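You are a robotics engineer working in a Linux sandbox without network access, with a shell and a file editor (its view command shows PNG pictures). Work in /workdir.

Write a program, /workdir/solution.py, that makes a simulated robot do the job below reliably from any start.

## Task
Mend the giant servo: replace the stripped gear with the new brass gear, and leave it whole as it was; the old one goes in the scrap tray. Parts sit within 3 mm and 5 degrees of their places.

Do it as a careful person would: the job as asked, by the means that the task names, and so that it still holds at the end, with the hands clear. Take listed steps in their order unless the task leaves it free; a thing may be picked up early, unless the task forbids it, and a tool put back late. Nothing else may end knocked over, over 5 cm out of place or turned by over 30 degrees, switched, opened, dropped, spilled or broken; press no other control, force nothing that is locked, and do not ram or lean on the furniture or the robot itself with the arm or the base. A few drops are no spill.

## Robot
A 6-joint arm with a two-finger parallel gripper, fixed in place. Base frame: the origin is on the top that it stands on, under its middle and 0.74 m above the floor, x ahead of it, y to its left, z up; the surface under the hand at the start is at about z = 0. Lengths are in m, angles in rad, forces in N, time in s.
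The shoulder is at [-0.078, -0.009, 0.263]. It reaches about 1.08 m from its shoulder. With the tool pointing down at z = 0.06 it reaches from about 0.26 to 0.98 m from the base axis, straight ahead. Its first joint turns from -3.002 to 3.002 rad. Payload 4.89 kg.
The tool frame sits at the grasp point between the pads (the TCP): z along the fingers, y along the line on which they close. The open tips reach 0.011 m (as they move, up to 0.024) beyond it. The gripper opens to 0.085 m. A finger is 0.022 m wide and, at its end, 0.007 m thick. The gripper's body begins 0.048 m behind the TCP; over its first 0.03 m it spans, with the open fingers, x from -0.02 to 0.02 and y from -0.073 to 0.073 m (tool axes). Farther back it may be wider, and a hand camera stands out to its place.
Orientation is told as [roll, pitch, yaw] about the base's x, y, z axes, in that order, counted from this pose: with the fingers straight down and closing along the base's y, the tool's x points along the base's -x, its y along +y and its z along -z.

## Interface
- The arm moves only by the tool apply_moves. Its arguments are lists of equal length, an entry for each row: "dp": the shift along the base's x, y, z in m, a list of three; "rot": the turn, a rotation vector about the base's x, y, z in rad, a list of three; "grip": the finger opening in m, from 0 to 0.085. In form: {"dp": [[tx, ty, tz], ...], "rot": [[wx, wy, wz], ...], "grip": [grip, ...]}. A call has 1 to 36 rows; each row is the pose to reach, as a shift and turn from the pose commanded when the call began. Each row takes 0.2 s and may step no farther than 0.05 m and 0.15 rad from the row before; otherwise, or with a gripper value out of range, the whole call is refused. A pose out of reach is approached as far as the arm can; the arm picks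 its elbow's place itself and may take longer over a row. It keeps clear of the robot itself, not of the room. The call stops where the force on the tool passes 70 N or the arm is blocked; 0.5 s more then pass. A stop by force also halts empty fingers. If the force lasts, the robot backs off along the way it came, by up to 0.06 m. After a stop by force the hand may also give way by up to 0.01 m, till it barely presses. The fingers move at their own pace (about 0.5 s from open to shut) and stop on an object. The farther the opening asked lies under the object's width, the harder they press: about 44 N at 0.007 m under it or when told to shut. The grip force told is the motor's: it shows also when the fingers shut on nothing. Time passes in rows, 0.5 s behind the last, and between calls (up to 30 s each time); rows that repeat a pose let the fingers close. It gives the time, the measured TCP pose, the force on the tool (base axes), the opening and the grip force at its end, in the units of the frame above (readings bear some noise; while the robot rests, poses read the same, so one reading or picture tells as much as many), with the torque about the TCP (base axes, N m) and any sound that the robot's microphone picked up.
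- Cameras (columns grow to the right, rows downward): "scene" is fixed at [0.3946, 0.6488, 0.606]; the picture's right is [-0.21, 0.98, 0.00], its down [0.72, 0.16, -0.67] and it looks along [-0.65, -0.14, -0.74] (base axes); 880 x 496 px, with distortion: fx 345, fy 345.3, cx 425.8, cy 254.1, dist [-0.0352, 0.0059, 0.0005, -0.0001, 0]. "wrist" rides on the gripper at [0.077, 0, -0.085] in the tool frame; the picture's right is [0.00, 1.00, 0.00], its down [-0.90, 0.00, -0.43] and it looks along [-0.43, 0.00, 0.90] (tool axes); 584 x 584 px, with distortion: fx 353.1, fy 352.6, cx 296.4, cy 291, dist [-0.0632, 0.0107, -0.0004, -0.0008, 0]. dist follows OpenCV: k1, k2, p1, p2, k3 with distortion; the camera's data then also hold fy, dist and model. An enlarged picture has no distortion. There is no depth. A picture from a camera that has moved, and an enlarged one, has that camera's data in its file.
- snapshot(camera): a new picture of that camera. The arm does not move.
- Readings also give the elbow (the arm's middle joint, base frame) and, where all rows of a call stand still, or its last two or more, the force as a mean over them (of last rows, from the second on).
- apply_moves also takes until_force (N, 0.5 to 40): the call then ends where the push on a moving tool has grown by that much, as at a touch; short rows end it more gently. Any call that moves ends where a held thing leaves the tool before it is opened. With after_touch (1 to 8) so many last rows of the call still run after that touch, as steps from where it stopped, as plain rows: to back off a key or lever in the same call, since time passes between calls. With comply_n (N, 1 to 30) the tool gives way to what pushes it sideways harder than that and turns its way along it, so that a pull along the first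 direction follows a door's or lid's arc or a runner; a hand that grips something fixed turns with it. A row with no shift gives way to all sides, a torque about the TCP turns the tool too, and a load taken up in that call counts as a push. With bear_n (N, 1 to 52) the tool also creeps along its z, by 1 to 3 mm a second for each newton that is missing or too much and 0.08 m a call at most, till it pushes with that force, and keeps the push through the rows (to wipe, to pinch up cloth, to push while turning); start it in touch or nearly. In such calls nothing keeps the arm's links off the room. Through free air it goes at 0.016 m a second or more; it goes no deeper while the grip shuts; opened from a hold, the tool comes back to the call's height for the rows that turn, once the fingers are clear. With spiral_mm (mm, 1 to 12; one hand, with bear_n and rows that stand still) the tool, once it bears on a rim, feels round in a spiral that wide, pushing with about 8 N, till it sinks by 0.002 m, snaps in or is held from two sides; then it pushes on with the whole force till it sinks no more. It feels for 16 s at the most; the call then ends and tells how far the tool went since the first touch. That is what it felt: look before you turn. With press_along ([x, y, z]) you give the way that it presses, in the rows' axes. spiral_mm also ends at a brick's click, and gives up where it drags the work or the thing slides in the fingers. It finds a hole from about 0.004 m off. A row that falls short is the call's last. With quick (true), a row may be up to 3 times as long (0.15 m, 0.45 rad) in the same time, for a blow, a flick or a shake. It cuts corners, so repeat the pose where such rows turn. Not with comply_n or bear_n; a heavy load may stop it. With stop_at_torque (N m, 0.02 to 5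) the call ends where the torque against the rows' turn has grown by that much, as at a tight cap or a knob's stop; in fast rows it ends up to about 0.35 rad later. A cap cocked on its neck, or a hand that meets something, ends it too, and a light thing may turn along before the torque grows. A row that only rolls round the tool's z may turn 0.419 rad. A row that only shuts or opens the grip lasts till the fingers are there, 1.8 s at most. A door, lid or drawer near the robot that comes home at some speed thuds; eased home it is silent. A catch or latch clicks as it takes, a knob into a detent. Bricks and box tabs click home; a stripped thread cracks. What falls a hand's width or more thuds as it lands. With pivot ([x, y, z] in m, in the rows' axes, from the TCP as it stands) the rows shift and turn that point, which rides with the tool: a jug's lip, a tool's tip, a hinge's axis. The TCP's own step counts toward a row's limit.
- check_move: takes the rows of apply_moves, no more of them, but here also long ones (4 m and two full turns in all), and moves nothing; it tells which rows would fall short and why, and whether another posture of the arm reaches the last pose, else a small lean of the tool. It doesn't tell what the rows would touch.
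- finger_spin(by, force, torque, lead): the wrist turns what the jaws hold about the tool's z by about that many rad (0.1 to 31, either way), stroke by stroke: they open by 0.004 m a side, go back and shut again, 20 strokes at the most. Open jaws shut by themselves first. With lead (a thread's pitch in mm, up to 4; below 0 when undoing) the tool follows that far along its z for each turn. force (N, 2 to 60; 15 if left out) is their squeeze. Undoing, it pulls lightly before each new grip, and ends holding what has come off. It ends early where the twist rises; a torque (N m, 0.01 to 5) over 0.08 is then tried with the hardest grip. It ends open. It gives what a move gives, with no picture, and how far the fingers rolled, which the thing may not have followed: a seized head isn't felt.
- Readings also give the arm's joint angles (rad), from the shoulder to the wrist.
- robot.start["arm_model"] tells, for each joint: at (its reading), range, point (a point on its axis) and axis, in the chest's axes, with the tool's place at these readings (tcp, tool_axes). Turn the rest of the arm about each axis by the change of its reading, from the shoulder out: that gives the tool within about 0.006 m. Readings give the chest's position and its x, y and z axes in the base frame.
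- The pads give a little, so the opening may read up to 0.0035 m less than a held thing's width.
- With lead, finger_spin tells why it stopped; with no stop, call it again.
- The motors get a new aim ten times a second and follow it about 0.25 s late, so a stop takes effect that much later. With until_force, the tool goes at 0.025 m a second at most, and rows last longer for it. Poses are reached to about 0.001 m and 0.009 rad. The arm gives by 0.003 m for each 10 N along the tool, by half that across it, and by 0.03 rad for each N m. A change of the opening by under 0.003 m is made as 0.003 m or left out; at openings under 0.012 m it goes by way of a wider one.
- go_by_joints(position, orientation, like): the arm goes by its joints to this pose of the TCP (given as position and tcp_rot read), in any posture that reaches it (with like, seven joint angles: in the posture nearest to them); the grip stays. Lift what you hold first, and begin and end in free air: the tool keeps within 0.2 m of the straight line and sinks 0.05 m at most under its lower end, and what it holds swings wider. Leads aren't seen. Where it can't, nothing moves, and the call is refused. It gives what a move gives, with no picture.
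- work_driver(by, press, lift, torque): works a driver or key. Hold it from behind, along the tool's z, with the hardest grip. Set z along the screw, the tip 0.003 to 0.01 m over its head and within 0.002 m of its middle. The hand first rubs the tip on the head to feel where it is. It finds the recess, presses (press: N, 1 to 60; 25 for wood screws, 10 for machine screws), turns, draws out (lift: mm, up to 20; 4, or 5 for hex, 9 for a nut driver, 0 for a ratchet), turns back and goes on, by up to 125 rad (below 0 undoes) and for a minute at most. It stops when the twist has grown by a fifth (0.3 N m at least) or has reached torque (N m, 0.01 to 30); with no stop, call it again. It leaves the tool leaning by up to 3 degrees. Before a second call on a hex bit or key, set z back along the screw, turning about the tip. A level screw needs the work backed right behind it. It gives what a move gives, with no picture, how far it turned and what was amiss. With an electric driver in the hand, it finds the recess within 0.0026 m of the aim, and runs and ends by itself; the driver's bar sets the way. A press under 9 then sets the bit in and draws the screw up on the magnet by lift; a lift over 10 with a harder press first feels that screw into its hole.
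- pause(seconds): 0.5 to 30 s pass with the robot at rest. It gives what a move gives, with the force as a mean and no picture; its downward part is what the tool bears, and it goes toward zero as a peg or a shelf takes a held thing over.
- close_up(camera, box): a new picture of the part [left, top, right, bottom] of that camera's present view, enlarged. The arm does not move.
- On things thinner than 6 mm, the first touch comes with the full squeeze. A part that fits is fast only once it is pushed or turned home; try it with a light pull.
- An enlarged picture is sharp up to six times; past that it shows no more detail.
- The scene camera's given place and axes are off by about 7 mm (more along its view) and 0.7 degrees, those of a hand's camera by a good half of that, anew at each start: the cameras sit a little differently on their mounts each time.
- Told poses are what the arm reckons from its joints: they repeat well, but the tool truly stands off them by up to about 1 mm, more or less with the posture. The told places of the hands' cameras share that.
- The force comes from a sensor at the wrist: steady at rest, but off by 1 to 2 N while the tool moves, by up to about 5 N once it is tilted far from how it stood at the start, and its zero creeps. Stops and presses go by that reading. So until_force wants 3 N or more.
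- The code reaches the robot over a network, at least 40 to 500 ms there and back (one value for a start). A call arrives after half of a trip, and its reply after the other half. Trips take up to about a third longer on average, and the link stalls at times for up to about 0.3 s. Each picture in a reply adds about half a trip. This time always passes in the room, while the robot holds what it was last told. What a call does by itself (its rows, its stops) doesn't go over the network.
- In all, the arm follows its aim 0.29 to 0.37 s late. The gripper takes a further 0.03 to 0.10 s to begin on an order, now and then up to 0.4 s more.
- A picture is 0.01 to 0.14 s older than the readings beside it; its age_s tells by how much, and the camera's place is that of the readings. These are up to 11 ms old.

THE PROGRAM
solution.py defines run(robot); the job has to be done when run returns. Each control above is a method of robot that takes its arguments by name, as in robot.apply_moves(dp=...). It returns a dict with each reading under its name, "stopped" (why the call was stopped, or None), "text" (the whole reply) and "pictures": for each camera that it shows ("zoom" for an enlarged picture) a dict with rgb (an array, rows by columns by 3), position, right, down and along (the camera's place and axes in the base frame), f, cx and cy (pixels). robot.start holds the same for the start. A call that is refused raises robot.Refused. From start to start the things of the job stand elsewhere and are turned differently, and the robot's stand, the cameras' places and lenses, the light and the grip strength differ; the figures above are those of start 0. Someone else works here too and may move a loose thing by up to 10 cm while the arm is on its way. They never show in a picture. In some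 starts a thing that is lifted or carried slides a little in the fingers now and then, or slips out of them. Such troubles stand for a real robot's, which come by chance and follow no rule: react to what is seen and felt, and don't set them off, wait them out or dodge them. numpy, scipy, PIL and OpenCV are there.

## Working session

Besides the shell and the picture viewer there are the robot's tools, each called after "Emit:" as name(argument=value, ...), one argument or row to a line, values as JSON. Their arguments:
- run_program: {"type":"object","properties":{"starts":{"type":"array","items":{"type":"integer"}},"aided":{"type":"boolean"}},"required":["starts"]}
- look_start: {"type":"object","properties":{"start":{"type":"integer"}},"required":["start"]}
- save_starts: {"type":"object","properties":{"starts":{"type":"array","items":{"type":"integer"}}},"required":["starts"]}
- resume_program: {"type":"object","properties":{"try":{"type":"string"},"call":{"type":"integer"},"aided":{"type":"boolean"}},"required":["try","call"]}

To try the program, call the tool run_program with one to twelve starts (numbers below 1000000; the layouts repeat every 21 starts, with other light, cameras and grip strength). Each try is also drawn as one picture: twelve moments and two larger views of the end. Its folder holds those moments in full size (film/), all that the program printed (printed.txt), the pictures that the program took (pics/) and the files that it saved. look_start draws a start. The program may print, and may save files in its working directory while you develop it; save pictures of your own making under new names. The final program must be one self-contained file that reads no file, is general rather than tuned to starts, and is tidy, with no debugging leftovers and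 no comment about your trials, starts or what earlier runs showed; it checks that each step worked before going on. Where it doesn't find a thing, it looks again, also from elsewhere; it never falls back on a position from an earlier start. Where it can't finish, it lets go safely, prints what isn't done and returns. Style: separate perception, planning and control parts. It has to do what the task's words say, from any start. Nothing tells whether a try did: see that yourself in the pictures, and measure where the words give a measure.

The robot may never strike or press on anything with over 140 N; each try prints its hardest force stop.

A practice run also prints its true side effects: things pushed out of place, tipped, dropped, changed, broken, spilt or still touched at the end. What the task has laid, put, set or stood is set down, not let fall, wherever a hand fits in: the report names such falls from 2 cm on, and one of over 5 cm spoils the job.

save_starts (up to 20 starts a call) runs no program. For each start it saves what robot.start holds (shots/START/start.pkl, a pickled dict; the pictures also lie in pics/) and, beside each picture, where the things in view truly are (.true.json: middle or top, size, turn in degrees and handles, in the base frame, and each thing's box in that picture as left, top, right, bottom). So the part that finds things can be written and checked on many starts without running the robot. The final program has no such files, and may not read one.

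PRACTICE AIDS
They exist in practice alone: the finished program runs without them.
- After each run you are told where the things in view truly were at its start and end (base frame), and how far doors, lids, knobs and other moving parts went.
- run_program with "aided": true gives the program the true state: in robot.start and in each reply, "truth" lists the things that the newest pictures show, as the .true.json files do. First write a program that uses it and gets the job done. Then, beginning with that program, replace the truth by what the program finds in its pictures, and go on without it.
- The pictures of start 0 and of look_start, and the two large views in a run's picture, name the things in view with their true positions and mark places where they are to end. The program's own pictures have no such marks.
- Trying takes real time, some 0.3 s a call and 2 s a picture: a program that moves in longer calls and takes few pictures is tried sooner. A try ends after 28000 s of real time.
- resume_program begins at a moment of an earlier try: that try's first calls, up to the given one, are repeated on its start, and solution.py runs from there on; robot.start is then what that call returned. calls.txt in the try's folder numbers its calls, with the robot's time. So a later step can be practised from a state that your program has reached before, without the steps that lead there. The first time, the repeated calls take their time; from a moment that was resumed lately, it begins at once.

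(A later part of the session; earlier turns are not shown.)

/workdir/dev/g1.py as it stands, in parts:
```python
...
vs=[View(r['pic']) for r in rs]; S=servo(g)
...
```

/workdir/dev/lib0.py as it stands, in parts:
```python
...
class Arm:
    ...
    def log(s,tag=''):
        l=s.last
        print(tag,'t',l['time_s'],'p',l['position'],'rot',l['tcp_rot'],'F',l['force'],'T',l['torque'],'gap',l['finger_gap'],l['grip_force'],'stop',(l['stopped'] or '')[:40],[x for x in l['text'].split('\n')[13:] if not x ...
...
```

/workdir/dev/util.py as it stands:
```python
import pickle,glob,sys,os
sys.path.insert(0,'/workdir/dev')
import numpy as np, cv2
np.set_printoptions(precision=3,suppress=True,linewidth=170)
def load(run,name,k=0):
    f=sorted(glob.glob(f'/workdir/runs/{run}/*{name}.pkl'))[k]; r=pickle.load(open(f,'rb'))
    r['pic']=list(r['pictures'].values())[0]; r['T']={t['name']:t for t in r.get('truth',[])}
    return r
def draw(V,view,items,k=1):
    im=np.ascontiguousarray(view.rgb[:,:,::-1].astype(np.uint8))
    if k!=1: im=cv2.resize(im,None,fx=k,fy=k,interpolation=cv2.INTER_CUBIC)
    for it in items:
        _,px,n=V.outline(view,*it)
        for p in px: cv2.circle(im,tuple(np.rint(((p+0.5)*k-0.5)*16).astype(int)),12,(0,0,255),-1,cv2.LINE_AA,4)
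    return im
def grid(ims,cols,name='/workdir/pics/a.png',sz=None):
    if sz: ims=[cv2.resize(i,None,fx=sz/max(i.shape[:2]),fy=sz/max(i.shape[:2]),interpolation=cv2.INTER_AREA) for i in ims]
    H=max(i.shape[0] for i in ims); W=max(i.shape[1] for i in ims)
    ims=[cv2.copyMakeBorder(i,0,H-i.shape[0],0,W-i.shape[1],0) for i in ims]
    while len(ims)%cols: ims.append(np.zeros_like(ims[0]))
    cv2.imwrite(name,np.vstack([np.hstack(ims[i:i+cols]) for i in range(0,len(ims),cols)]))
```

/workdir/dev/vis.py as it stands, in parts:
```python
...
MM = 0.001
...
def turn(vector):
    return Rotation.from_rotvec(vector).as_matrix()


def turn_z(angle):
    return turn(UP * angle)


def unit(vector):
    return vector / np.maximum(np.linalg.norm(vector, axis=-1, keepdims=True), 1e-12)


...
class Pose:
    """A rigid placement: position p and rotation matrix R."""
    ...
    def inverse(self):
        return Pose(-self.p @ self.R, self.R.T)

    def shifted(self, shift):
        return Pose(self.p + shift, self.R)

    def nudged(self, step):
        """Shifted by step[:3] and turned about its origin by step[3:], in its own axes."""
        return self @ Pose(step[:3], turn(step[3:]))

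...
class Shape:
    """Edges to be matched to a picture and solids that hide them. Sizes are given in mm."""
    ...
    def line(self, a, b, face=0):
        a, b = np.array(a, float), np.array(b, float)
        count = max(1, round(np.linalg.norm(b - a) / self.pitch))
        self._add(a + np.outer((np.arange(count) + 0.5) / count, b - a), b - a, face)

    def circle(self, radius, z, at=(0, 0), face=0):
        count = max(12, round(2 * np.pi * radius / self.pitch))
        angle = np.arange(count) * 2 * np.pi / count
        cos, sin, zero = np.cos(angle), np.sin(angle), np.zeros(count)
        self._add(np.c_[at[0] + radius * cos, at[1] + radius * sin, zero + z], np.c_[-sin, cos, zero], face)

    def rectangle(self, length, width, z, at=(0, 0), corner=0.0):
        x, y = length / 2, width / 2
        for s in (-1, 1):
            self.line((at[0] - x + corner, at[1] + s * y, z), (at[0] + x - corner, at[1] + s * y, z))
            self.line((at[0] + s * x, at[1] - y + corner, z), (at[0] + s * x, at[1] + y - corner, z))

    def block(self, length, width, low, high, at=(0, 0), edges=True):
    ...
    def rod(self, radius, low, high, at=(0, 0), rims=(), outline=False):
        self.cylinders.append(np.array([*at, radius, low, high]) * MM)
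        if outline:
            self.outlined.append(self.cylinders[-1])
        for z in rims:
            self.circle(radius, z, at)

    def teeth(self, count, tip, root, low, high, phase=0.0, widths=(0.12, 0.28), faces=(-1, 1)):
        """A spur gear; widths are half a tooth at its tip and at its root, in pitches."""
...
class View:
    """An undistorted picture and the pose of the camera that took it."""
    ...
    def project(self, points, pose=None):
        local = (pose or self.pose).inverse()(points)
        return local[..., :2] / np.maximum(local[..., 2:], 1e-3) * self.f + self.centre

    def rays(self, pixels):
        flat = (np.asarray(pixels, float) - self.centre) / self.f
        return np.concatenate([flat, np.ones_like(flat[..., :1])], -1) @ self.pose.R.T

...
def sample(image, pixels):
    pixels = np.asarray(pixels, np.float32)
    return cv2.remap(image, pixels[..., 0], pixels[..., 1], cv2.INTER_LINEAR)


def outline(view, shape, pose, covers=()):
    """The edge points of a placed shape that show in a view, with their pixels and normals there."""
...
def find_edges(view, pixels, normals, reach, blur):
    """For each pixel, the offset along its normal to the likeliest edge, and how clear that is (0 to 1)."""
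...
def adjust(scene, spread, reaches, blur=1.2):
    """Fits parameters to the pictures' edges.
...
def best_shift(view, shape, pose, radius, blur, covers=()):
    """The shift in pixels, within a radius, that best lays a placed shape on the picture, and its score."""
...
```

View /workdir/pics/a.png

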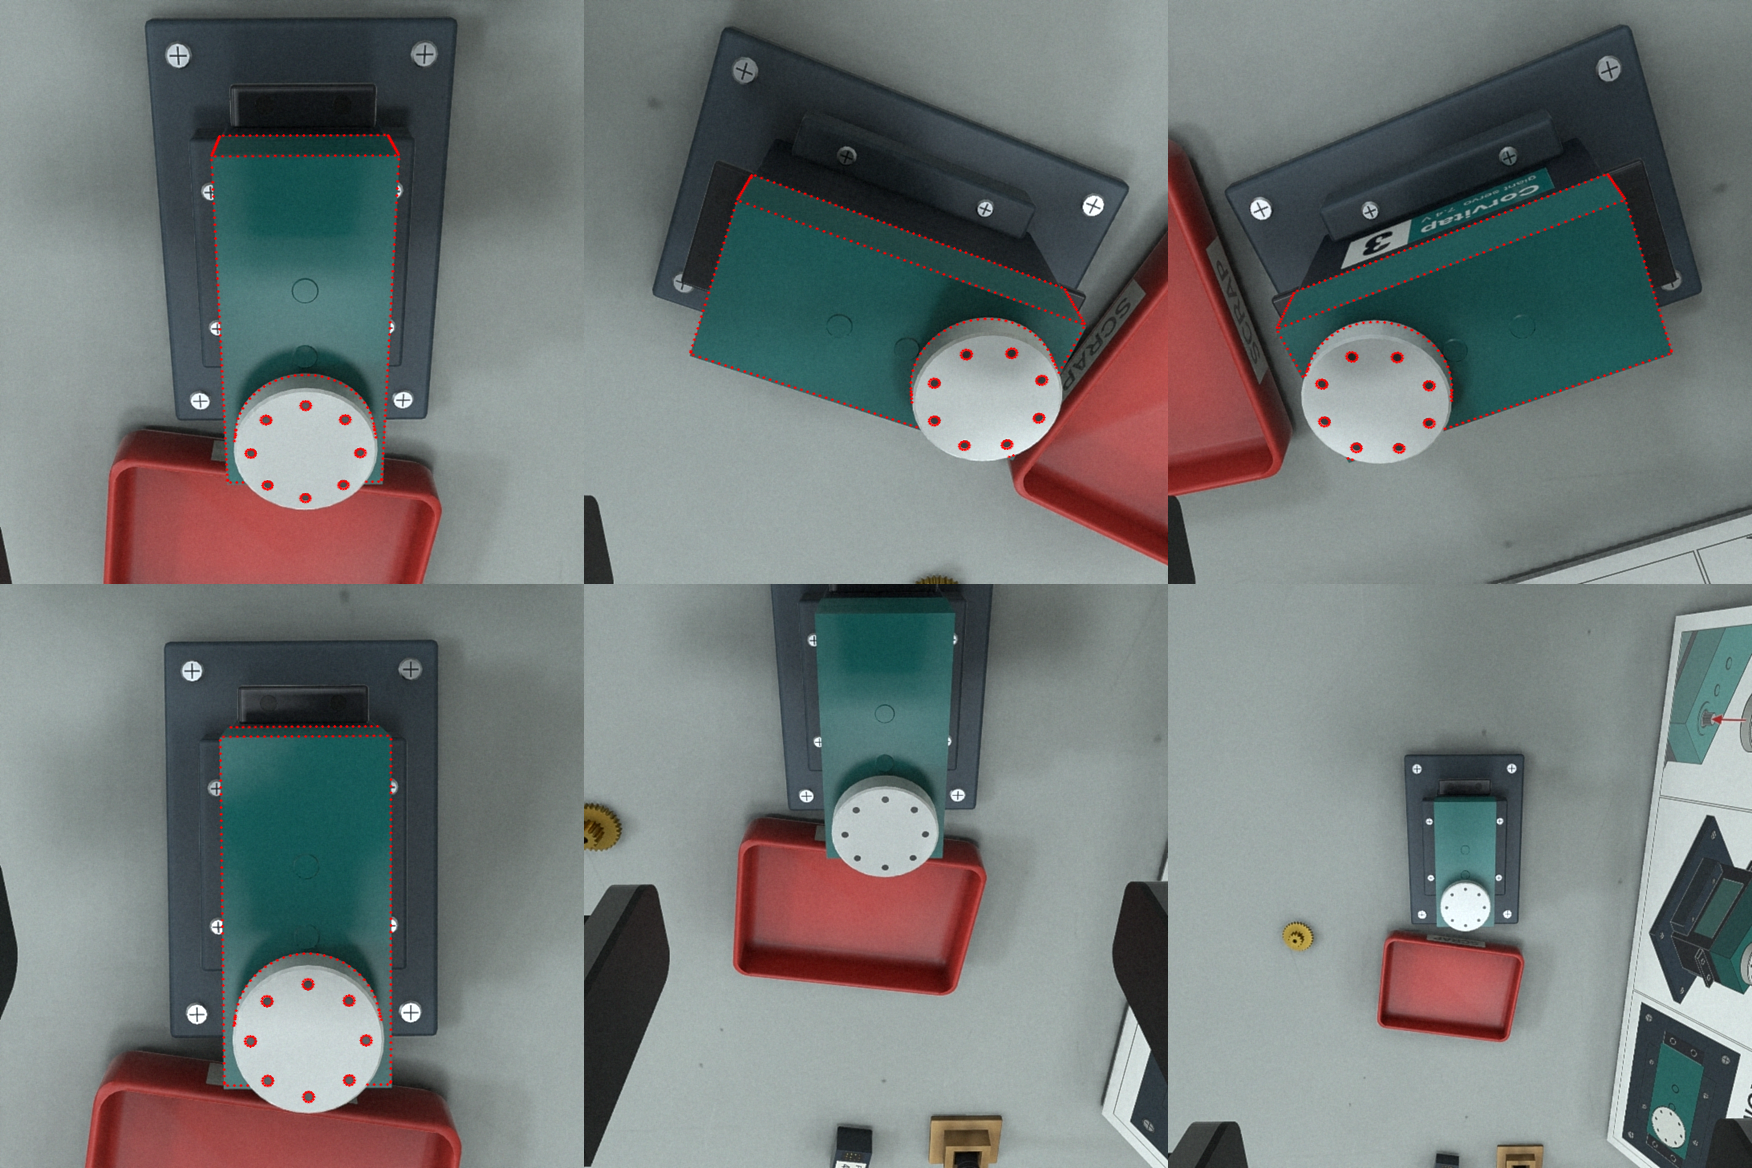

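```bash
cd /workdir/dev; cat >> g1.py <<'EOF'
def tri(obs):
    A=np.zeros((3,3));b=np.zeros(3)
    for i,p in obs:
        d=unit(vs[i].rays(np.array(p,float))); M=np.eye(3)-np.outer(d,d); A+=M; b+=M@vs[i].pose.p
    return P.inverse()(np.linalg.solve(A,b))*1e3
print(tri([(0,(424,54)),(1,(160,70)),(3,(410,85))]),tri([(0,(403,400)),(1,(509,205)),(3,(411,429))]),tri([(0,(178,55)),(2,(441,68)),(3,(192,87))]))
print(tri([(0,(399,190)),(1,(262,157))]),tri([(0,(216,328)),(2,(202,210))]))
print('plate',tri([(0,(457,20)),(1,(140,29))]),tri([(0,(427,419)),(1,(545,186))]))
print('ear',tri([(0,(376,86)),(1,(133,162))]))
print('marks',tri([(0,(305,290)),(1,(256,325))]),tri([(0,(305,356)),(1,(323,349))]))
print('clamp',tri([(0,(413,140)),(1,(210,150))]),tri([(0,(401,366)),(1,(446,238))]))
EOF
python3 g1.py | tail -6
```

```text
[-52.799  32.843   9.013] [52.79  33.026 10.356] [-52.671 -33.03    8.708]
[-20.495  25.243  28.288] [ 19.841 -24.748  25.802]
plate [-61.015  40.975   8.433] [60.191 41.491  9.431]
ear [-49.266  16.673  44.178]
marks [-10.815   0.039  73.599] [ 5.033  0.041 74.155]
clamp [-34.572  25.743  39.906] [27.828 26.15  40.009]
```

```bash
cd /workdir/dev; cat >> util.py <<'EOF'
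def gadjust(V,scene,spread,reaches,blur=1.2):
    from scipy.spatial import cKDTree
    spread=np.asarray(spread,float); x=np.zeros(len(spread))
    for reach in reaches:
        found=[]
        for view,cam,shape,pose,covers in scene(x*spread):
            view.pose=cam
            pts,px,n=V.outline(view,shape,pose,covers)
            d,i=cKDTree(shape.points).query(pts); k=d<1e-9; px,n,i=px[k],n[k],i[k]
            off,cl=V.find_edges(view,px,n,reach,blur)
            found.append((i,px+off[:,None]*n,n,cl,len(shape.points)))
        def misses(x):
            out=[]
            for (view,cam,shape,pose,_),(i,g,n,_,N) in zip(scene(x*spread),found):
                assert N==len(shape.points)
                out.append(((view.project(pose(shape.points[i]),cam)-g)*n).sum(1))
            return out
        cl=np.concatenate([f[3] for f in found]); r0=np.concatenate(misses(x))
        J=np.array([np.concatenate(misses(x+1e-6*e))-r0 for e in np.eye(len(x))]).T*1e6
        st=np.zeros(len(x))
        for _ in range(8):
            w=0.25*cl/(1+((r0+J@st)/max(0.4*reach,1.0))**2)**2
            H=J.T*w@J+np.eye(len(x)); st=-np.linalg.solve(H,J.T@(w*r0)+x)
        x=x+st
    r=r0+J@st
    return x*spread,np.sqrt(np.diag(np.linalg.inv(H)))*spread,float(np.mean(cl*np.exp(-(r/1.6)**4))),float(np.sqrt(np.sum(w*r*r)/np.sum(w)))
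EOF
cat > g2.py <<'EOF'
from util import *
import vis as V
from vis import *
from scipy.optimize import least_squares
def servo(g):
    s=Shape(1.5123)
    s.block(g['cl'],g['cw'],g['cb'],g['ct'])
    s.rod(g['hr'],g['hb'],g['ht']-0.5,(g['hx'],0),rims=[g['hb']],outline=True)
    s.circle(g['hr2'],g['ht2'],(g['hx'],0))
    for k in range(8): s.circle(g['holer'],g['ht'],(g['hx']+g['holeR']*np.cos(k*np.pi/4),g['holeR']*np.sin(k*np.pi/4)))
    s.block(80,38,6,52,edges=False); s.block(99,34,40,44,edges=False)
    s.rectangle(g['pl'],g['pw'],g['pz'],corner=3)
    for a in(-1,1):
        for b in(-1,1):
            s.circle(g['sr'],g['sz'],(a*g['sx'],b*g['sy'])); s.circle(g['tr'],g['tz'],(a*g['tx'],b*g['ty']))
    return s
g=dict(cl=80,cw=38,cb=52,ct=73.5,hr=16,hr2=16,ht2=85.3,hb=79,ht=86,hx=23,holer=1.1,holeR=12.2,pl=122,pw=82,pz=7,sr=3.4,sz=9,sx=53,sy=33,tr=2.4,tz=26,tx=20,ty=25)
keys=[k for k in g if k!='cb']
runs=['008_start5','008_start1','008_start2','008_start6','008_start9','008_start13']
D=[]; sp=np.array([.004]*3+[.007]*3)
for run in runs:
    rs=[load(run,n) for n in ['cal0','cal1','cal2','cal3']]
    t=rs[0]['T']['gear cover']; P=Pose([*t['centre'][:2],t['foot_top_z'][0]-0.052],turn_z(np.radians(t['yaw']))); P0=P
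    vs=[View(r['pic']) for r in rs]; S=servo(g)
    sh=[best_shift(v,S,P,50,3) for v in vs]
    pts=P(S.points[::10]); goals=[v.project(pts)+s[0] for v,s in zip(vs,sh)]
    x=least_squares(lambda x: np.concatenate([(v.project(pts,v.told.nudged(x*sp))-gg).ravel()*0.1 for v,gg in zip(vs,goals)]+[x]),np.zeros(6)).x
    C=Pose().nudged(x*sp)
    x,met=adjust(lambda x:[(v,v.told@C.nudged(x[:6]),S,P.nudged(x[6:]),()) for v in vs],list(sp)+[.002]*3+[.002,.002,.01],[12,8,8,5,5,3,3])
    D.append((vs,C.nudged(x[:6]),P.nudged(x[6:]),P0))
n=len(keys); cache={}
def scene(x):
    k=tuple(x[:n])
    if k not in cache: cache[k]=servo(dict(g,**{a:g[a]+b for a,b in zip(keys,k)}))
    return [(v,v.told@C.nudged(x[n+12*i:n+12*i+6]),cache[k],P.nudged(x[n+12*i+6:n+12*i+12]),()) for i,(vs,C,P,_) in enumerate(D) for v in vs]
x,sd,met,rms=gadjust(V,scene,[1.]*n+(list(sp)+[.002]*3+[.002,.002,.01])*len(D),[5,4,3,3,2,2])
print(met,rms); print({k:(round(g[k]+x[i],2),round(sd[i],2)) for i,k in enumerate(keys)})
for i,(vs,C,P,P0) in enumerate(D):
    C=C.nudged(x[n+12*i:n+12*i+6]); E=P0.inverse()@P.nudged(x[n+12*i+6:n+12*i+12])
    print(runs[i],C.p*1e3,Rotation.from_matrix(C.R).as_rotvec()*1e3,E.p*1e3,Rotation.from_matrix(E.R).as_rotvec()*1e3,sd[n+12*i:n+12*i+12]*1e3)
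EOF
time python3 g2.py | sed 's/np.float64//g'
```

```text
0.8453619026235766 0.36321320939380786
{'cl': ((79.57), (0.22)), 'cw': ((37.79), (0.1)), 'ct': ((73.99), (0.11)), 'hr': ((15.92), (0.06)), 'hr2': ((15.91), (0.05)), 'ht2': ((85.38), (0.13)), 'hb': ((78.49), (0.16)), 'ht': ((86.03), (0.13)), 'hx': ((22.89), (0.07)), 'holer': ((0.95), (0.01)), 'holeR': ((11.93), (0.04)), 'pl': ((122.81), (0.33)), 'pw': ((81.7), (0.22)), 'pz': ((7.36), (0.18)), 'sr': ((3.15), (0.03)), 'sz': ((10.09), (0.22)), 'sx': ((52.66), (0.15)), 'sy': ((33.24), (0.1)), 'tr': ((2.25), (0.04)), 'tz': ((25.86), (0.21)), 'tx': ((19.9), (0.07)), 'ty': ((24.71), (0.08))}
008_start5 [-3.393 -1.854  7.485] [-3.681  4.148  4.12 ] [-1.579 -0.33   1.298] [-4.082  1.987  0.799] [0.147 0.276 0.171 0.964 0.77  0.584 0.048 0.05  0.445 0.727 0.713 0.869]
008_start1 [-0.969  1.3    9.408] [10.231  8.37  -0.098] [1.195 0.045 0.663] [-3.029  1.932 -1.401] [0.157 0.262 0.165 0.943 0.846 0.588 0.055 0.054 0.439 0.779 0.792 0.868]
008_start2 [-1.456 -1.646 -3.772] [ 7.191  6.044 -3.966] [ 0.646 -0.768  1.532] [-1.842 -0.42  -1.011] [0.185 0.287 0.197 1.006 0.955 0.644 0.065 0.061 0.44  0.863 0.875 0.909]
008_start6 [ 3.605 -0.487 -5.686] [ -2.804 -13.356   6.339] [ 0.076  1.121 -1.161] [ 5.035 -1.664 -0.462] [0.179 0.3   0.209 1.073 0.88  0.674 0.055 0.063 0.444 0.863 0.783 0.999]
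008_start9 [ 0.377 -3.173  7.536] [2.771 6.995 2.106] [-1.692 -0.276 -1.088] [-3.27   1.028  2.735] [0.152 0.281 0.171 0.964 0.776 0.577 0.048 0.049 0.452 0.726 0.725 0.868]
008_start13 [ 1.97   7.307 -6.805] [ 3.274  0.451 -7.049] [-0.994  0.135  1.247] [-6.571  0.872 -2.571] [0.171 0.273 0.205 0.981 0.847 0.631 0.052 0.058 0.441 0.821 0.763 0.935]
real	0m4.464s
user	0m4.915s
sys	0m0.594s
```

```bash
cd /workdir/dev; cat >> g2.py <<'EOF'
print('---- fixed geometry, free focal length')
g.update({k:g[k]+x[i] for i,k in enumerate(keys)}); 
for k in ['cl','cw','hr','hr2','hx','holeR','pl','pw','sx','sy','tx','ty']: g[k]*=1.005
for k in ['ht2','hb','ht','pz','sz','tz']: g[k]=74+(g[k]-74)*1.005
print({k:round(float(v),2) for k,v in g.items()})
S=servo(g)
for i,(vs,C,P,P0) in enumerate(D):
    C=C.nudged(x[n+12*i:n+12*i+6]); P=P.nudged(x[n+12*i+6:n+12*i+12]); f0=[v.f for v in vs]
    def sc(y):
        for v,f in zip(vs,f0): v.f=f*(1+y[12])
        return [(v,v.told@C.nudged(y[:6]),S,P.nudged(y[6:12]),()) for v in vs]
    y,sd,met,rms=gadjust(V,sc,list(sp)+[.002]*3+[.01,.01,.01,0.01],[4,3,2,2]); E=P0.inverse()@P.nudged(y[6:12]); sc(y)
    print(runs[i],round(met,2),round(rms,2),'f',round(y[12],4),round(sd[12],4),E.p*1e3,Rotation.from_matrix(E.R).as_rotvec()*1e3)
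    for v in vs:
        z,sd,met,rms=gadjust(V,lambda z:[(v,v.told@C.nudged(y[:6]),S,P.nudged(y[6:12]).nudged(z),())],[.002]*3+[.01]*3,[3,2,2])
        print('       ',z*1e3,round(rms,2))
EOF
time python3 g2.py | sed 's/np.float64//g' | tail -32
```

```text
---- fixed geometry, free focal length
{'cl': 79.97, 'cw': 37.98, 'cb': 52.0, 'ct': 73.99, 'hr': 16.0, 'hr2': 15.99, 'ht2': 85.44, 'hb': 78.51, 'ht': 86.09, 'hx': 23.0, 'holer': 0.95, 'holeR': 11.99, 'pl': 123.42, 'pw': 82.11, 'pz': 7.02, 'sr': 3.15, 'sz': 9.77, 'sx': 52.92, 'sy': 33.41, 'tr': 2.25, 'tz': 25.62, 'tx': 20.0, 'ty': 24.83}
008_start5 0.85 0.37 f -0.0022 0.0022 [-1.541 -0.38   0.633] [-4.812  1.292  0.656]
        [-0.553 -0.105  0.354 -1.485  4.151  0.91 ] 0.3
        [ 0.114  0.047 -0.064  1.626 -1.264  0.491] 0.31
        [-0.019  0.264 -0.294  2.034  1.752  1.547] 0.24
        [-0.152 -0.031  0.239 -0.688  1.328 -0.013] 0.29
008_start1 0.85 0.34 f 0.0005 0.0021 [ 1.375 -0.185 -0.043] [-6.102 -0.257 -2.274]
        [-0.081 -0.031  0.049 -0.421  0.932  0.612] 0.27
        [ 0.12   0.057  0.031  0.876 -2.343  0.466] 0.32
        [-0.037  0.554 -0.252  6.379  1.369  1.827] 0.26
        [-0.061 -0.051  0.134 -1.205  0.523  0.414] 0.29
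008_start2 0.84 0.37 f 0.004 0.0025 [ 0.47  -0.746  0.808] [-1.484  1.709 -1.196]
        [-0.118 -0.096  0.313 -0.216  0.359  1.239] 0.27
        [  0.928   0.081  -0.119   0.391 -11.352   1.333] 0.3
        [-0.197  0.146 -0.2    0.885  2.976  2.987] 0.27
        [ 0.105  0.007 -0.212  0.094 -0.678 -0.755] 0.27
008_start6 0.81 0.37 f 0.0049 0.0026 [ 0.176  1.136 -1.858] [ 5.118 -2.985 -0.227]
        [ 0.013  0.002 -0.318 -0.11  -0.469  0.394] 0.27
        [  0.005  -1.423  -0.211 -16.299   0.983  -1.003] 0.28
        [ 0.038  0.018 -0.292 -1.764  0.914 -0.835] 0.27
        [-0.042 -0.017  0.48  -0.289 -1.695 -0.207] 0.27
008_start9 0.86 0.38 f -0.0031 0.0022 [-1.693 -0.341 -1.756] [-4.381  0.842  2.458]
        [-0.479 -0.071  0.305 -1.994  4.538 -0.1  ] 0.3
        [ 0.094  0.066  0.03   1.883 -2.452  0.963] 0.29
        [-0.001  0.35  -0.444  3.042  2.041  1.967] 0.26
        [-0.138 -0.036  0.166 -0.98   1.303 -0.746] 0.26
008_start13 0.86 0.34 f -0.0016 0.0024 [-0.952  0.088  0.593] [-7.172  0.254 -2.541]
        [-0.144 -0.043  0.001 -0.624  1.229  0.434] 0.27
        [ 0.138  0.    -0.139  1.16  -1.411  0.562] 0.28
        [ 0.026  0.556 -0.201  6.453  0.713  1.381] 0.25
        [-0.058 -0.013  0.276 -0.562 -0.272  0.269] 0.27
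real	0m5.350s
user	0m5.835s
sys	0m0.564s
```

```bash
cd /workdir/dev; python3 - <<'EOF'
s=open('g2.py').read()
s=s[:s.index("n=len(keys); cache={}")]
s=s.replace("vs=[View(r['pic']) for r in rs]; S=servo(g)","vs=[View(r['pic']) for r in rs]; S=servo(g)\n    for v,r in zip(vs,rs): v.tcp=np.array(r['arm']['position'])")
s=s.replace("g=dict(cl=80,cw=38,cb=52,ct=73.5,hr=16,hr2=16,ht2=85.3,hb=79,ht=86,hx=23,holer=1.1,holeR=12.2,pl=122,pw=82,pz=7,sr=3.4,sz=9,sx=53,sy=33,tr=2.4,tz=26,tx=20,ty=25)","g=dict(cl=80,cw=38,cb=52,ct=74,hr=16,hr2=16,ht2=85.4,hb=78.5,ht=86,hx=23,holer=.95,holeR=12,pl=123.4,pw=82.1,pz=7,sr=3.15,sz=9.8,sx=53,sy=33.4,tr=2.25,tz=25.6,tx=20,ty=24.9)")
s+='''
n=len(keys); cache={}
def cam(v,C,y):
    D_=turn([y[10],y[11],0]); t=v.told@C.nudged(y[:6]); return Pose(v.tcp+D_@(t.p-v.tcp),D_@t.R)
def place(P,y): return Pose(P.p+y[6:9],turn_z(P.yaw+y[9]))
def scene(x):
    k=tuple(x[:n])
    if k not in cache: cache[k]=servo(dict(g,**{a:g[a]+b for a,b in zip(keys,k)}))
    return [(v,cam(v,C,x[n+12*i:]),cache[k],place(P,x[n+12*i:]),()) for i,(vs,C,P,_) in enumerate(D) for v in vs]
x,sd,met,rms=gadjust(V,scene,[1.]*n+(list(sp)+[.002]*3+[.01,.01,.01])*len(D),[5,4,3,3,2,2])
print(met,rms); print({k:(round(g[k]+x[i],2),round(sd[i],2)) for i,k in enumerate(keys)})
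for i,(vs,C,P,P0) in enumerate(D):
    y=x[n+12*i:]; C2=C.nudged(y[:6]); E=P0.inverse()@place(P,y)
    print(runs[i],C2.p*1e3,Rotation.from_matrix(C2.R).as_rotvec()*1e3,E.p*1e3,E.yaw*1e3,y[10:12]*1e3)
    for v in vs:
        z,sd,met,rms=gadjust(V,lambda z:[(v,cam(v,C,y),scene(x)[0][2],place(P,y).shifted(z),())],[.002]*3,[3,2,2])
        print('       ',z*1e3,round(rms,2),end='')
    print()
'''
open('g3.py','w').write(s)
EOF
python3 g3.py | sed 's/np.float64//g'
```

```text
0.8700726094317462 0.31400321520671637
{'cl': ((79.96), (0.22)), 'cw': ((37.96), (0.1)), 'ct': ((74.04), (0.11)), 'hr': ((15.99), (0.05)), 'hr2': ((15.98), (0.05)), 'ht2': ((85.55), (0.13)), 'hb': ((78.63), (0.16)), 'ht': ((86.19), (0.13)), 'hx': ((22.95), (0.07)), 'holer': ((0.95), (0.01)), 'holeR': ((11.98), (0.04)), 'pl': ((122.09), (0.32)), 'pw': ((82.71), (0.22)), 'pz': ((9.08), (0.17)), 'sr': ((3.12), (0.02)), 'sz': ((9.79), (0.2)), 'sx': ((52.87), (0.14)), 'sy': ((32.95), (0.09)), 'tr': ((2.16), (0.03)), 'tz': ((25.6), (0.19)), 'tx': ((20.01), (0.07)), 'ty': ((24.6), (0.08))}
008_start5 [-2.974 -2.391  7.477] [-4.802  1.672  5.095] [-1.18  -0.081  0.451] 0.5676140114799583 [-0.626 -3.248]
        [-0.036  0.031  0.   ] 0.28        [-0.004 -0.027  0.002] 0.32        [ 0.051  0.041 -0.133] 0.26        [-0.057 -0.003  0.172] 0.27
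008_start1 [-0.159  1.009  9.243] [10.162  3.623  0.427] [ 1.576  0.282 -0.064] -1.9621147391456262 [ 0.174 -2.798]
        [ 0.11   0.023 -0.161] 0.27        [-0.06   0.047  0.151] 0.31        [ 0.015 -0.001 -0.072] 0.25        [-0.044  0.01   0.109] 0.3
008_start2 [ 0.095 -1.66  -4.184] [ 8.24  -2.478 -3.545] [ 0.708 -0.427  1.016] -2.1161264753748603 [-0.761 -2.868]
        [-0.066 -0.037  0.075] 0.3        [0.092 0.001 0.056] 0.35        [ 0.023  0.055 -0.   ] 0.28        [-0.004 -0.061 -0.149] 0.28
008_start6 [ 3.572  0.53  -6.406] [  3.431 -13.174   5.658] [ 0.186  0.904 -1.415] -0.8514635272071794 [-3.152 -2.293]
        [ 0.02  -0.048 -0.561] 0.28        [-0.041 -0.016 -0.017] 0.31        [ 0.006 -0.047 -0.017] 0.27        [0.007 0.149 0.394] 0.29
008_start9 [ 1.015 -3.603  7.547] [2.28  3.455 3.113] [-1.472 -0.115 -1.921] 1.6681387841605462 [-2.057  1.124]
        [ 0.065 -0.066 -0.058] 0.28        [0.004 0.097 0.115] 0.33        [-0.002 -0.077 -0.171] 0.33        [0.004 0.038 0.099] 0.27
008_start13 [ 2.377  7.286 -7.083] [ 4.322 -1.707 -6.409] [-0.688  0.645  0.65 ] -2.426011646266666 [2.986 0.321]
        [-0.013  0.057 -0.219] 0.27        [ 0.034  0.004 -0.032] 0.29        [-0.005  0.027 -0.031] 0.25        [-0.013 -0.135  0.375] 0.29
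```

```bash
cd /workdir/dev; cat >> g3.py <<'EOF'
pickle.dump({runs[i]:((C.nudged(x[n+12*i:n+12*i+6])),x[n+12*i+10:n+12*i+12],place(P,x[n+12*i:])) for i,(vs,C,P,_) in enumerate(D)},open('cal.pkl','wb'))
EOF
python3 g3.py >/dev/null; cat >> util.py <<'EOF'
def cview(V,run,name,k=0):
    C,d,P=pickle.load(open('/workdir/dev/cal.pkl','rb'))[run]
    r=load(run,name,k); v=V.View(r['pic']); tcp=np.array(r['arm']['position']); D=V.turn([d[0],d[1],0]); t=v.told@C
    v.pose=V.Pose(tcp+D@(t.p-tcp),D@t.R); v.r=r
    v.tool=V.Pose(tcp,D@V.Rotation.from_euler('xyz',r['arm']['tcp_rot']).as_matrix()@np.diag([-1.,1,-1]))
    return v,P
EOF
cat > g4.py <<'EOF'
from util import *
import vis as V
from vis import *
def rect(v,P,x0,z,half=15,k=16):
    a=np.arange(-half*k,half*k+1)/k; X,Y=np.meshgrid(a,a,indexing='ij')
    im=sample(v.rgb,v.project(P(np.dstack([X+x0,Y,0*X+z])*MM)))[:,:,::-1]
    im=np.ascontiguousarray((255*(im/255)**0.7).astype(np.uint8))
    for t in range(-half,half+1):
        L=12 if t%5==0 else 5
        cv2.line(im,((t+half)*k,half*k-L),((t+half)*k,half*k+L),(0,0,255),1); cv2.line(im,(half*k-L,(t+half)*k),(half*k+L,(t+half)*k),(0,0,255),1)
    return im
run='008_start6'
v,P=cview(V,run,'done_new_brass_gear'); w,_=cview(V,run,'pre_output_gear'); u,_=cview(V,run,'pre_stripped_gear'); c,_=cview(V,run,'pre_gear_cover')
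grid([rect(v,P,5,60),rect(v,P,5,69),rect(u,P,5,60),rect(w,P,23,67),rect(w,P,23,82),rect(c,P,23,74.8)],3)
EOF
python3 g4.py
```

```text
(no output)
```

View /workdir/pics/a.png

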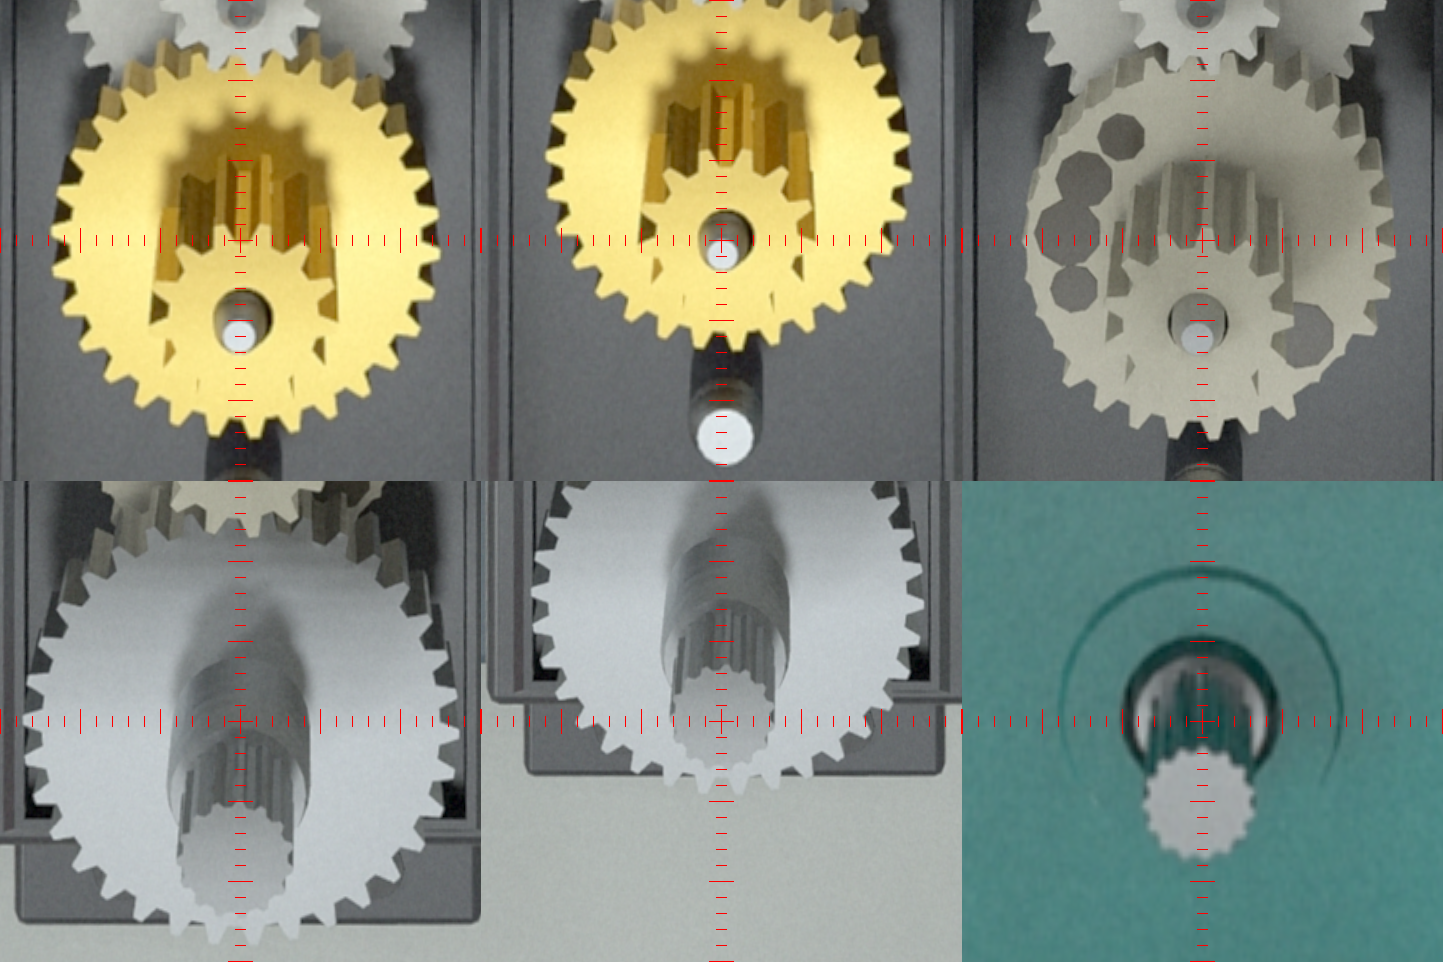

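```bash
cd /workdir/dev; cat > g5.py <<'EOF'
from util import *
import vis as V
from vis import *
runs=['008_start5','008_start1','008_start2','008_start6','008_start9','008_start13']
def count(v,P,x0,z,r,lo,hi):
    a=np.arange(720)*np.pi/360
    s=np.log(20+sample(v.rgb,v.project(P(np.c_[x0+r*np.cos(a),r*np.sin(a),0*a+z][None]*MM)))[0].mean(1))
    F=np.fft.rfft(s); k=lo+np.argmax(np.abs(F[lo:hi])); return int(k),round(float(-np.angle(F[k])/2/np.pi),2)
for run in runs[:3]:
    w,P=cview(V,run,'pre_output_gear'); u,_=cview(V,run,'pre_stripped_gear'); c,_=cview(V,run,'pre_gear_cover')
    print(count(w,P,23,67.3,12.9,25,45),count(c,P,23,82,3.1,10,25),count(u,P,5,60.3,11.4,25,45),count(u,P,5,68.7,4.9,8,16),count(u,P,-10.8,56,11.4,25,45))
EOF
python3 g5.py
```

```text
(34, 0.3) (15, -0.2) (30, 0.34) (13, 0.28) (31, -0.23)
(34, 0.3) (14, 0.19) (30, 0.31) (13, 0.26) (30, 0.28)
(34, 0.31) (15, -0.19) (30, 0.27) (13, 0.34) (30, 0.34)
```

```bash
cd /workdir/dev; cat > g6.py <<'EOF'
from util import *
import vis as V
from vis import *
runs=['008_start5','008_start1','008_start2','008_start6','008_start9','008_start13']
def fit(build,g,items,fixed=(),free=(3e-4,3e-4,1e-5,1e-5,1e-5,0.01),reaches=(6,5,4,3,3,2,2)):
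    keys=[k for k in g if k not in fixed]; n=len(keys); cache={}; m=len(free)
    def scene(x):
        k=tuple(x[:n])
        if k not in cache: cache[k]=build(dict(g,**{a:g[a]+b for a,b in zip(keys,k)}))
        return [(v,c,cache[k],P.nudged(x[n+m*i:n+m*i+m]),cov) for i,(v,c,P,cov) in enumerate(items)]
    x,sd,met,rms=gadjust(V,scene,[0.05 if k[0] in'wp' else 0.5 for k in keys]+list(free)*len(items),reaches)
    print(round(met,2),round(rms,2),{k:float(round(g[k]+x[i],2)) for i,k in enumerate(keys)}); print('   ',np.mean(x[n:].reshape(-1,m),0)*1e3,np.std(x[n:].reshape(-1,m),0)*1e3)
    return scene(x)
def gear(g):
    s=Shape(0.9)
    s.teeth(30,g['T'],g['R'],0,g['H'],0.3,(g['w1'],g['w2']),faces=(1,))
    s.teeth(g['n'],g['t'],g['r'],g['H'],g['h'],g['p'],(g['w3'],g['w4']),faces=(1,))
    s.circle(g['b'],g['h'],face=1)
    return s
def outg(g):
    s=Shape(0.9)
    s.teeth(34,g['T'],g['R'],10,g['H'],0.3,(g['w1'],g['w2']),faces=(1,))
    s.rod(g['s'],g['H'],g['sh'],rims=[g['sh']],outline=True)
    s.teeth(g['n'],g['t'],g['r'],g['sh'],g['h'],g['p'],(0.12,0.3),faces=(1,))
    return s
def items(name,x,z,rr=runs,yawt=None):
    out=[]
    for run in rr:
        v,P=cview(V,run,name); y=0 if not yawt else np.radians(v.r['T'][yawt]['yaw'])-P.yaw
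        out.append((v,v.pose,P@Pose([x*MM,0,z*MM],turn_z(y)),()))
    return out
ims=[]
for n in (12,13):
    sc=fit(gear,dict(T=12,R=10.8,H=4.2,w1=.12,w2=.28,n=n,t=5.4,r=4.3,h=12.6,p=0.3,w3=.12,w4=.28,b=1.7),items('pre_stripped_gear',5,56),['n'])
    ims.append(draw(V,sc[3][0],[sc[3][2:]]))
    sc=fit(gear,dict(T=12,R=10.8,H=4.2,w1=.12,w2=.28,n=n,t=5.4,r=4.3,h=12.6,p=0.3,w3=.12,w4=.28,b=1.7),items('done_new_brass_gear',5,56,['008_start5','008_start1','008_start6'],'new brass gear'),['n'])
for n in (14,15,16):
    sc=fit(outg,dict(T=13.5,R=12.3,H=15.2,w1=.12,w2=.28,n=n,t=3.25,r=2.9,h=30,p=0.3,s=4,sh=23.3),items('pre_output_gear',23,52),['n'])
    if n==15: ims.append(draw(V,sc[3][0],[sc[3][2:]]))
def cover(g):
    s=Shape(0.9); s.block(80,38,0,22)
    s.circle(g['B'],g['BH'],(23,0)); s.circle(g['b'],g['BH'],(23,0))
    s.circle(g['m'],g['mh'],(g['x1'],0)); s.circle(g['m'],g['mh'],(5,0))
    return s
sc=fit(cover,dict(B=8.8,BH=22.7,b=4.8,m=3,mh=22.1,x1=-10.8),items('pre_gear_cover',0,52))
grid(ims,3,sz=480)
EOF
python3 g6.py
```

```text
0.46 0.29 {'T': 12.16, 'R': 10.96, 'H': 4.35, 'w1': 0.14, 'w2': 0.3, 't': 5.51, 'r': 4.17, 'h': 12.85, 'p': 0.28, 'w3': 0.09, 'w4': 0.27, 'b': 1.84}
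    [ 0.033  0.029  0.    -0.    -0.     0.265] [0.103 0.137 0.    0.    0.    0.338]
0.73 0.26 {'T': 12.18, 'R': 11.0, 'H': 4.47, 'w1': 0.14, 'w2': 0.3, 't': 5.6, 'r': 4.49, 'h': 12.95, 'p': 0.3, 'w3': 0.12, 'w4': 0.28, 'b': 1.78}
    [ 0.14   0.019  0.     0.    -0.     1.011] [0.209 0.19  0.    0.    0.    4.968]
0.66 0.26 {'T': 12.16, 'R': 10.96, 'H': 4.36, 'w1': 0.14, 'w2': 0.3, 't': 5.66, 'r': 4.46, 'h': 12.81, 'p': 0.3, 'w3': 0.13, 'w4': 0.29, 'b': 1.83}
    [ 0.029  0.029  0.    -0.    -0.     0.291] [0.104 0.139 0.    0.    0.    0.325]
0.84 0.23 {'T': 12.18, 'R': 11.0, 'H': 4.48, 'w1': 0.14, 'w2': 0.3, 't': 5.69, 'r': 4.49, 'h': 12.93, 'p': 0.3, 'w3': 0.14, 'w4': 0.29, 'b': 1.78}
    [ 0.137  0.021  0.     0.    -0.     1.033] [0.207 0.187 0.    0.    0.    4.968]
0.72 0.29 {'T': 13.66, 'R': 12.47, 'H': 15.37, 'w1': 0.14, 'w2': 0.3, 't': 3.19, 'r': 2.84, 'h': 29.7, 'p': 0.3, 's': 4.1, 'sh': 23.17}
    [-0.034 -0.109 -0.     0.    -0.     1.054] [0.153 0.136 0.    0.    0.    2.051]
0.8 0.26 {'T': 13.66, 'R': 12.46, 'H': 15.41, 'w1': 0.14, 'w2': 0.3, 't': 3.33, 'r': 3.0, 'h': 29.41, 'p': 0.3, 's': 4.08, 'sh': 23.18}
    [-0.058 -0.11  -0.     0.    -0.     1.044] [0.153 0.137 0.    0.    0.    2.041]
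0.72 0.3 {'T': 13.66, 'R': 12.46, 'H': 15.38, 'w1': 0.14, 'w2': 0.3, 't': 3.11, 'r': 3.35, 'h': 29.66, 'p': 0.31, 's': 4.08, 'sh': 23.14}
    [-0.041 -0.108 -0.     0.    -0.     1.054] [0.153 0.137 0.    0.    0.    2.024]
0.8 0.3 {'B': 8.44, 'BH': 22.55, 'b': 5.0, 'm': 3.1, 'mh': 22.3, 'x1': -11.01}
    [-0.027  0.005 -0.     0.     0.    -0.469] [0.229 0.093 0.001 0.    0.    0.354]
```

View /workdir/pics/a.png

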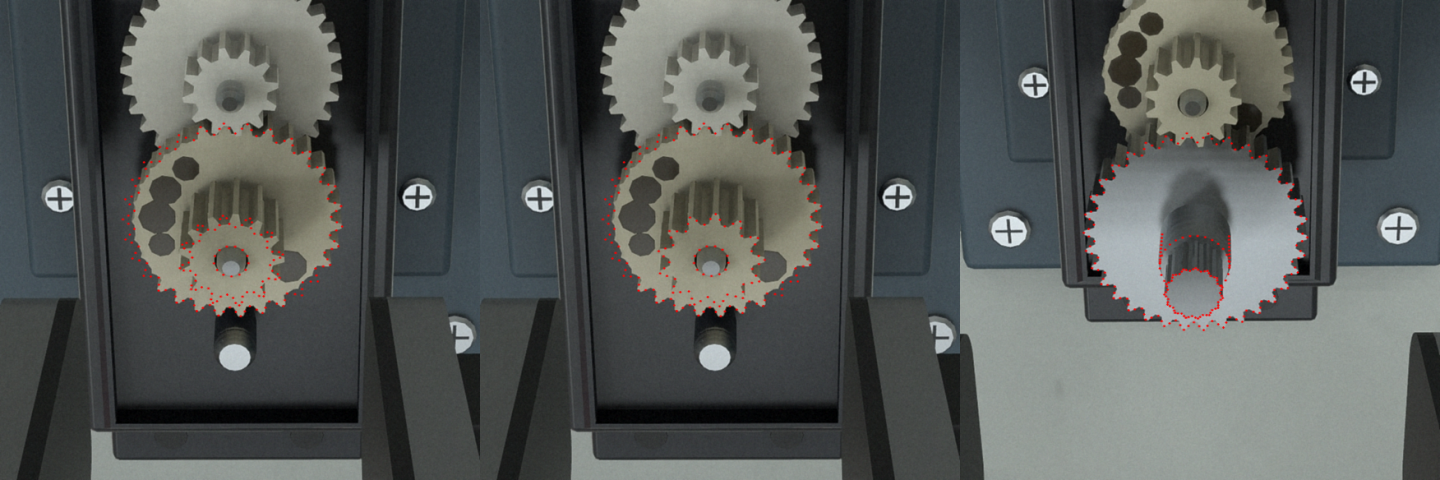

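```bash
cd /workdir/dev; cat > g7.py <<'EOF'
exec(open('g6.py').read().split("ims=[]")[0])
def fing(gap):
    def b(g):
        s=Shape(1.03)
        for k in(-1,1):
            yi,yo=k*(gap/2+g['i']),k*(gap/2+g['o'])
            s.line((11,yi,g['z']),(11,yo,g['z'])); s.line((11,yo,g['z']-1),(11,yo,g['z']-30)); s.line((11,yi,g['z']-1),(11,yi,g['z']-30)); s.line((11,yi,g['e']),(11,yo,g['e']))
        return s
    return b
ims=[]
for name,gap,z in [('held_horn_disc',32,23.5),('held_stripped_gear',9.7,24),('pre_gear_cover',54,21)]:
    it=[]
    for run in runs:
        v,P=cview(V,run,name); it.append((v,v.pose,v.tool,()))
    sc=fit(fing(gap),dict(i=0,o=7.3,z=z,e=z-37.5),it,free=(1e-3,1e-3,1e-3,1e-5,1e-5,1e-5),reaches=(14,10,8,6,5,4,3,3,2,2))
    print(np.array([(i[2].inverse()@s[3]).p*1e3 for i,s in zip(it,sc)]).T)
    ims.append(draw(V,sc[0][0],[sc[0][2:]]))
for n in ['ins_new_brass_gear','ins_output_gear','ins_gear_cover','ins_horn_disc','held_gear_cover']: ims.append(load('008_start5',n)['pic']['rgb'][:,:,::-1])
grid(ims,4,sz=400)
EOF
python3 g7.py
```

```text
0.59 0.26 {'i': 0.19, 'o': 6.78, 'z': 23.57, 'e': -14.21}
    [-0.027  0.059 -0.091  0.     0.    -0.   ] [0.949 0.179 1.787 0.    0.    0.   ]
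[[-1.712  1.406 -0.08  -0.485  0.425  0.282]
 [-0.001 -0.006  0.031  0.432 -0.152  0.05 ]
 [ 2.644 -2.012 -0.845  1.791 -2.061 -0.06 ]]
0.61 0.26 {'i': 0.32, 'o': 6.94, 'z': 23.39, 'e': -13.13}
    [-0.4   -0.205 -0.164  0.    -0.     0.   ] [0.846 0.341 0.575 0.    0.    0.   ]
[[ 0.362 -2.01  -0.703 -0.627  0.402  0.179]
 [-0.72  -0.625 -0.054 -0.02   0.189  0.002]
 [-0.094 -0.045 -0.526  0.676 -1.17   0.174]]
0.63 0.29 {'i': 0.75, 'o': 7.46, 'z': 20.33, 'e': -16.47}
    [-0.345 -0.16  -0.428 -0.    -0.     0.   ] [0.611 0.424 0.745 0.    0.    0.   ]
[[-0.98  -0.178 -0.402 -0.799 -0.603  0.892]
 [ 0.112  0.032 -0.373  0.041 -1.012  0.238]
 [-0.929 -0.141 -1.039  0.888 -1.295 -0.053]]
```

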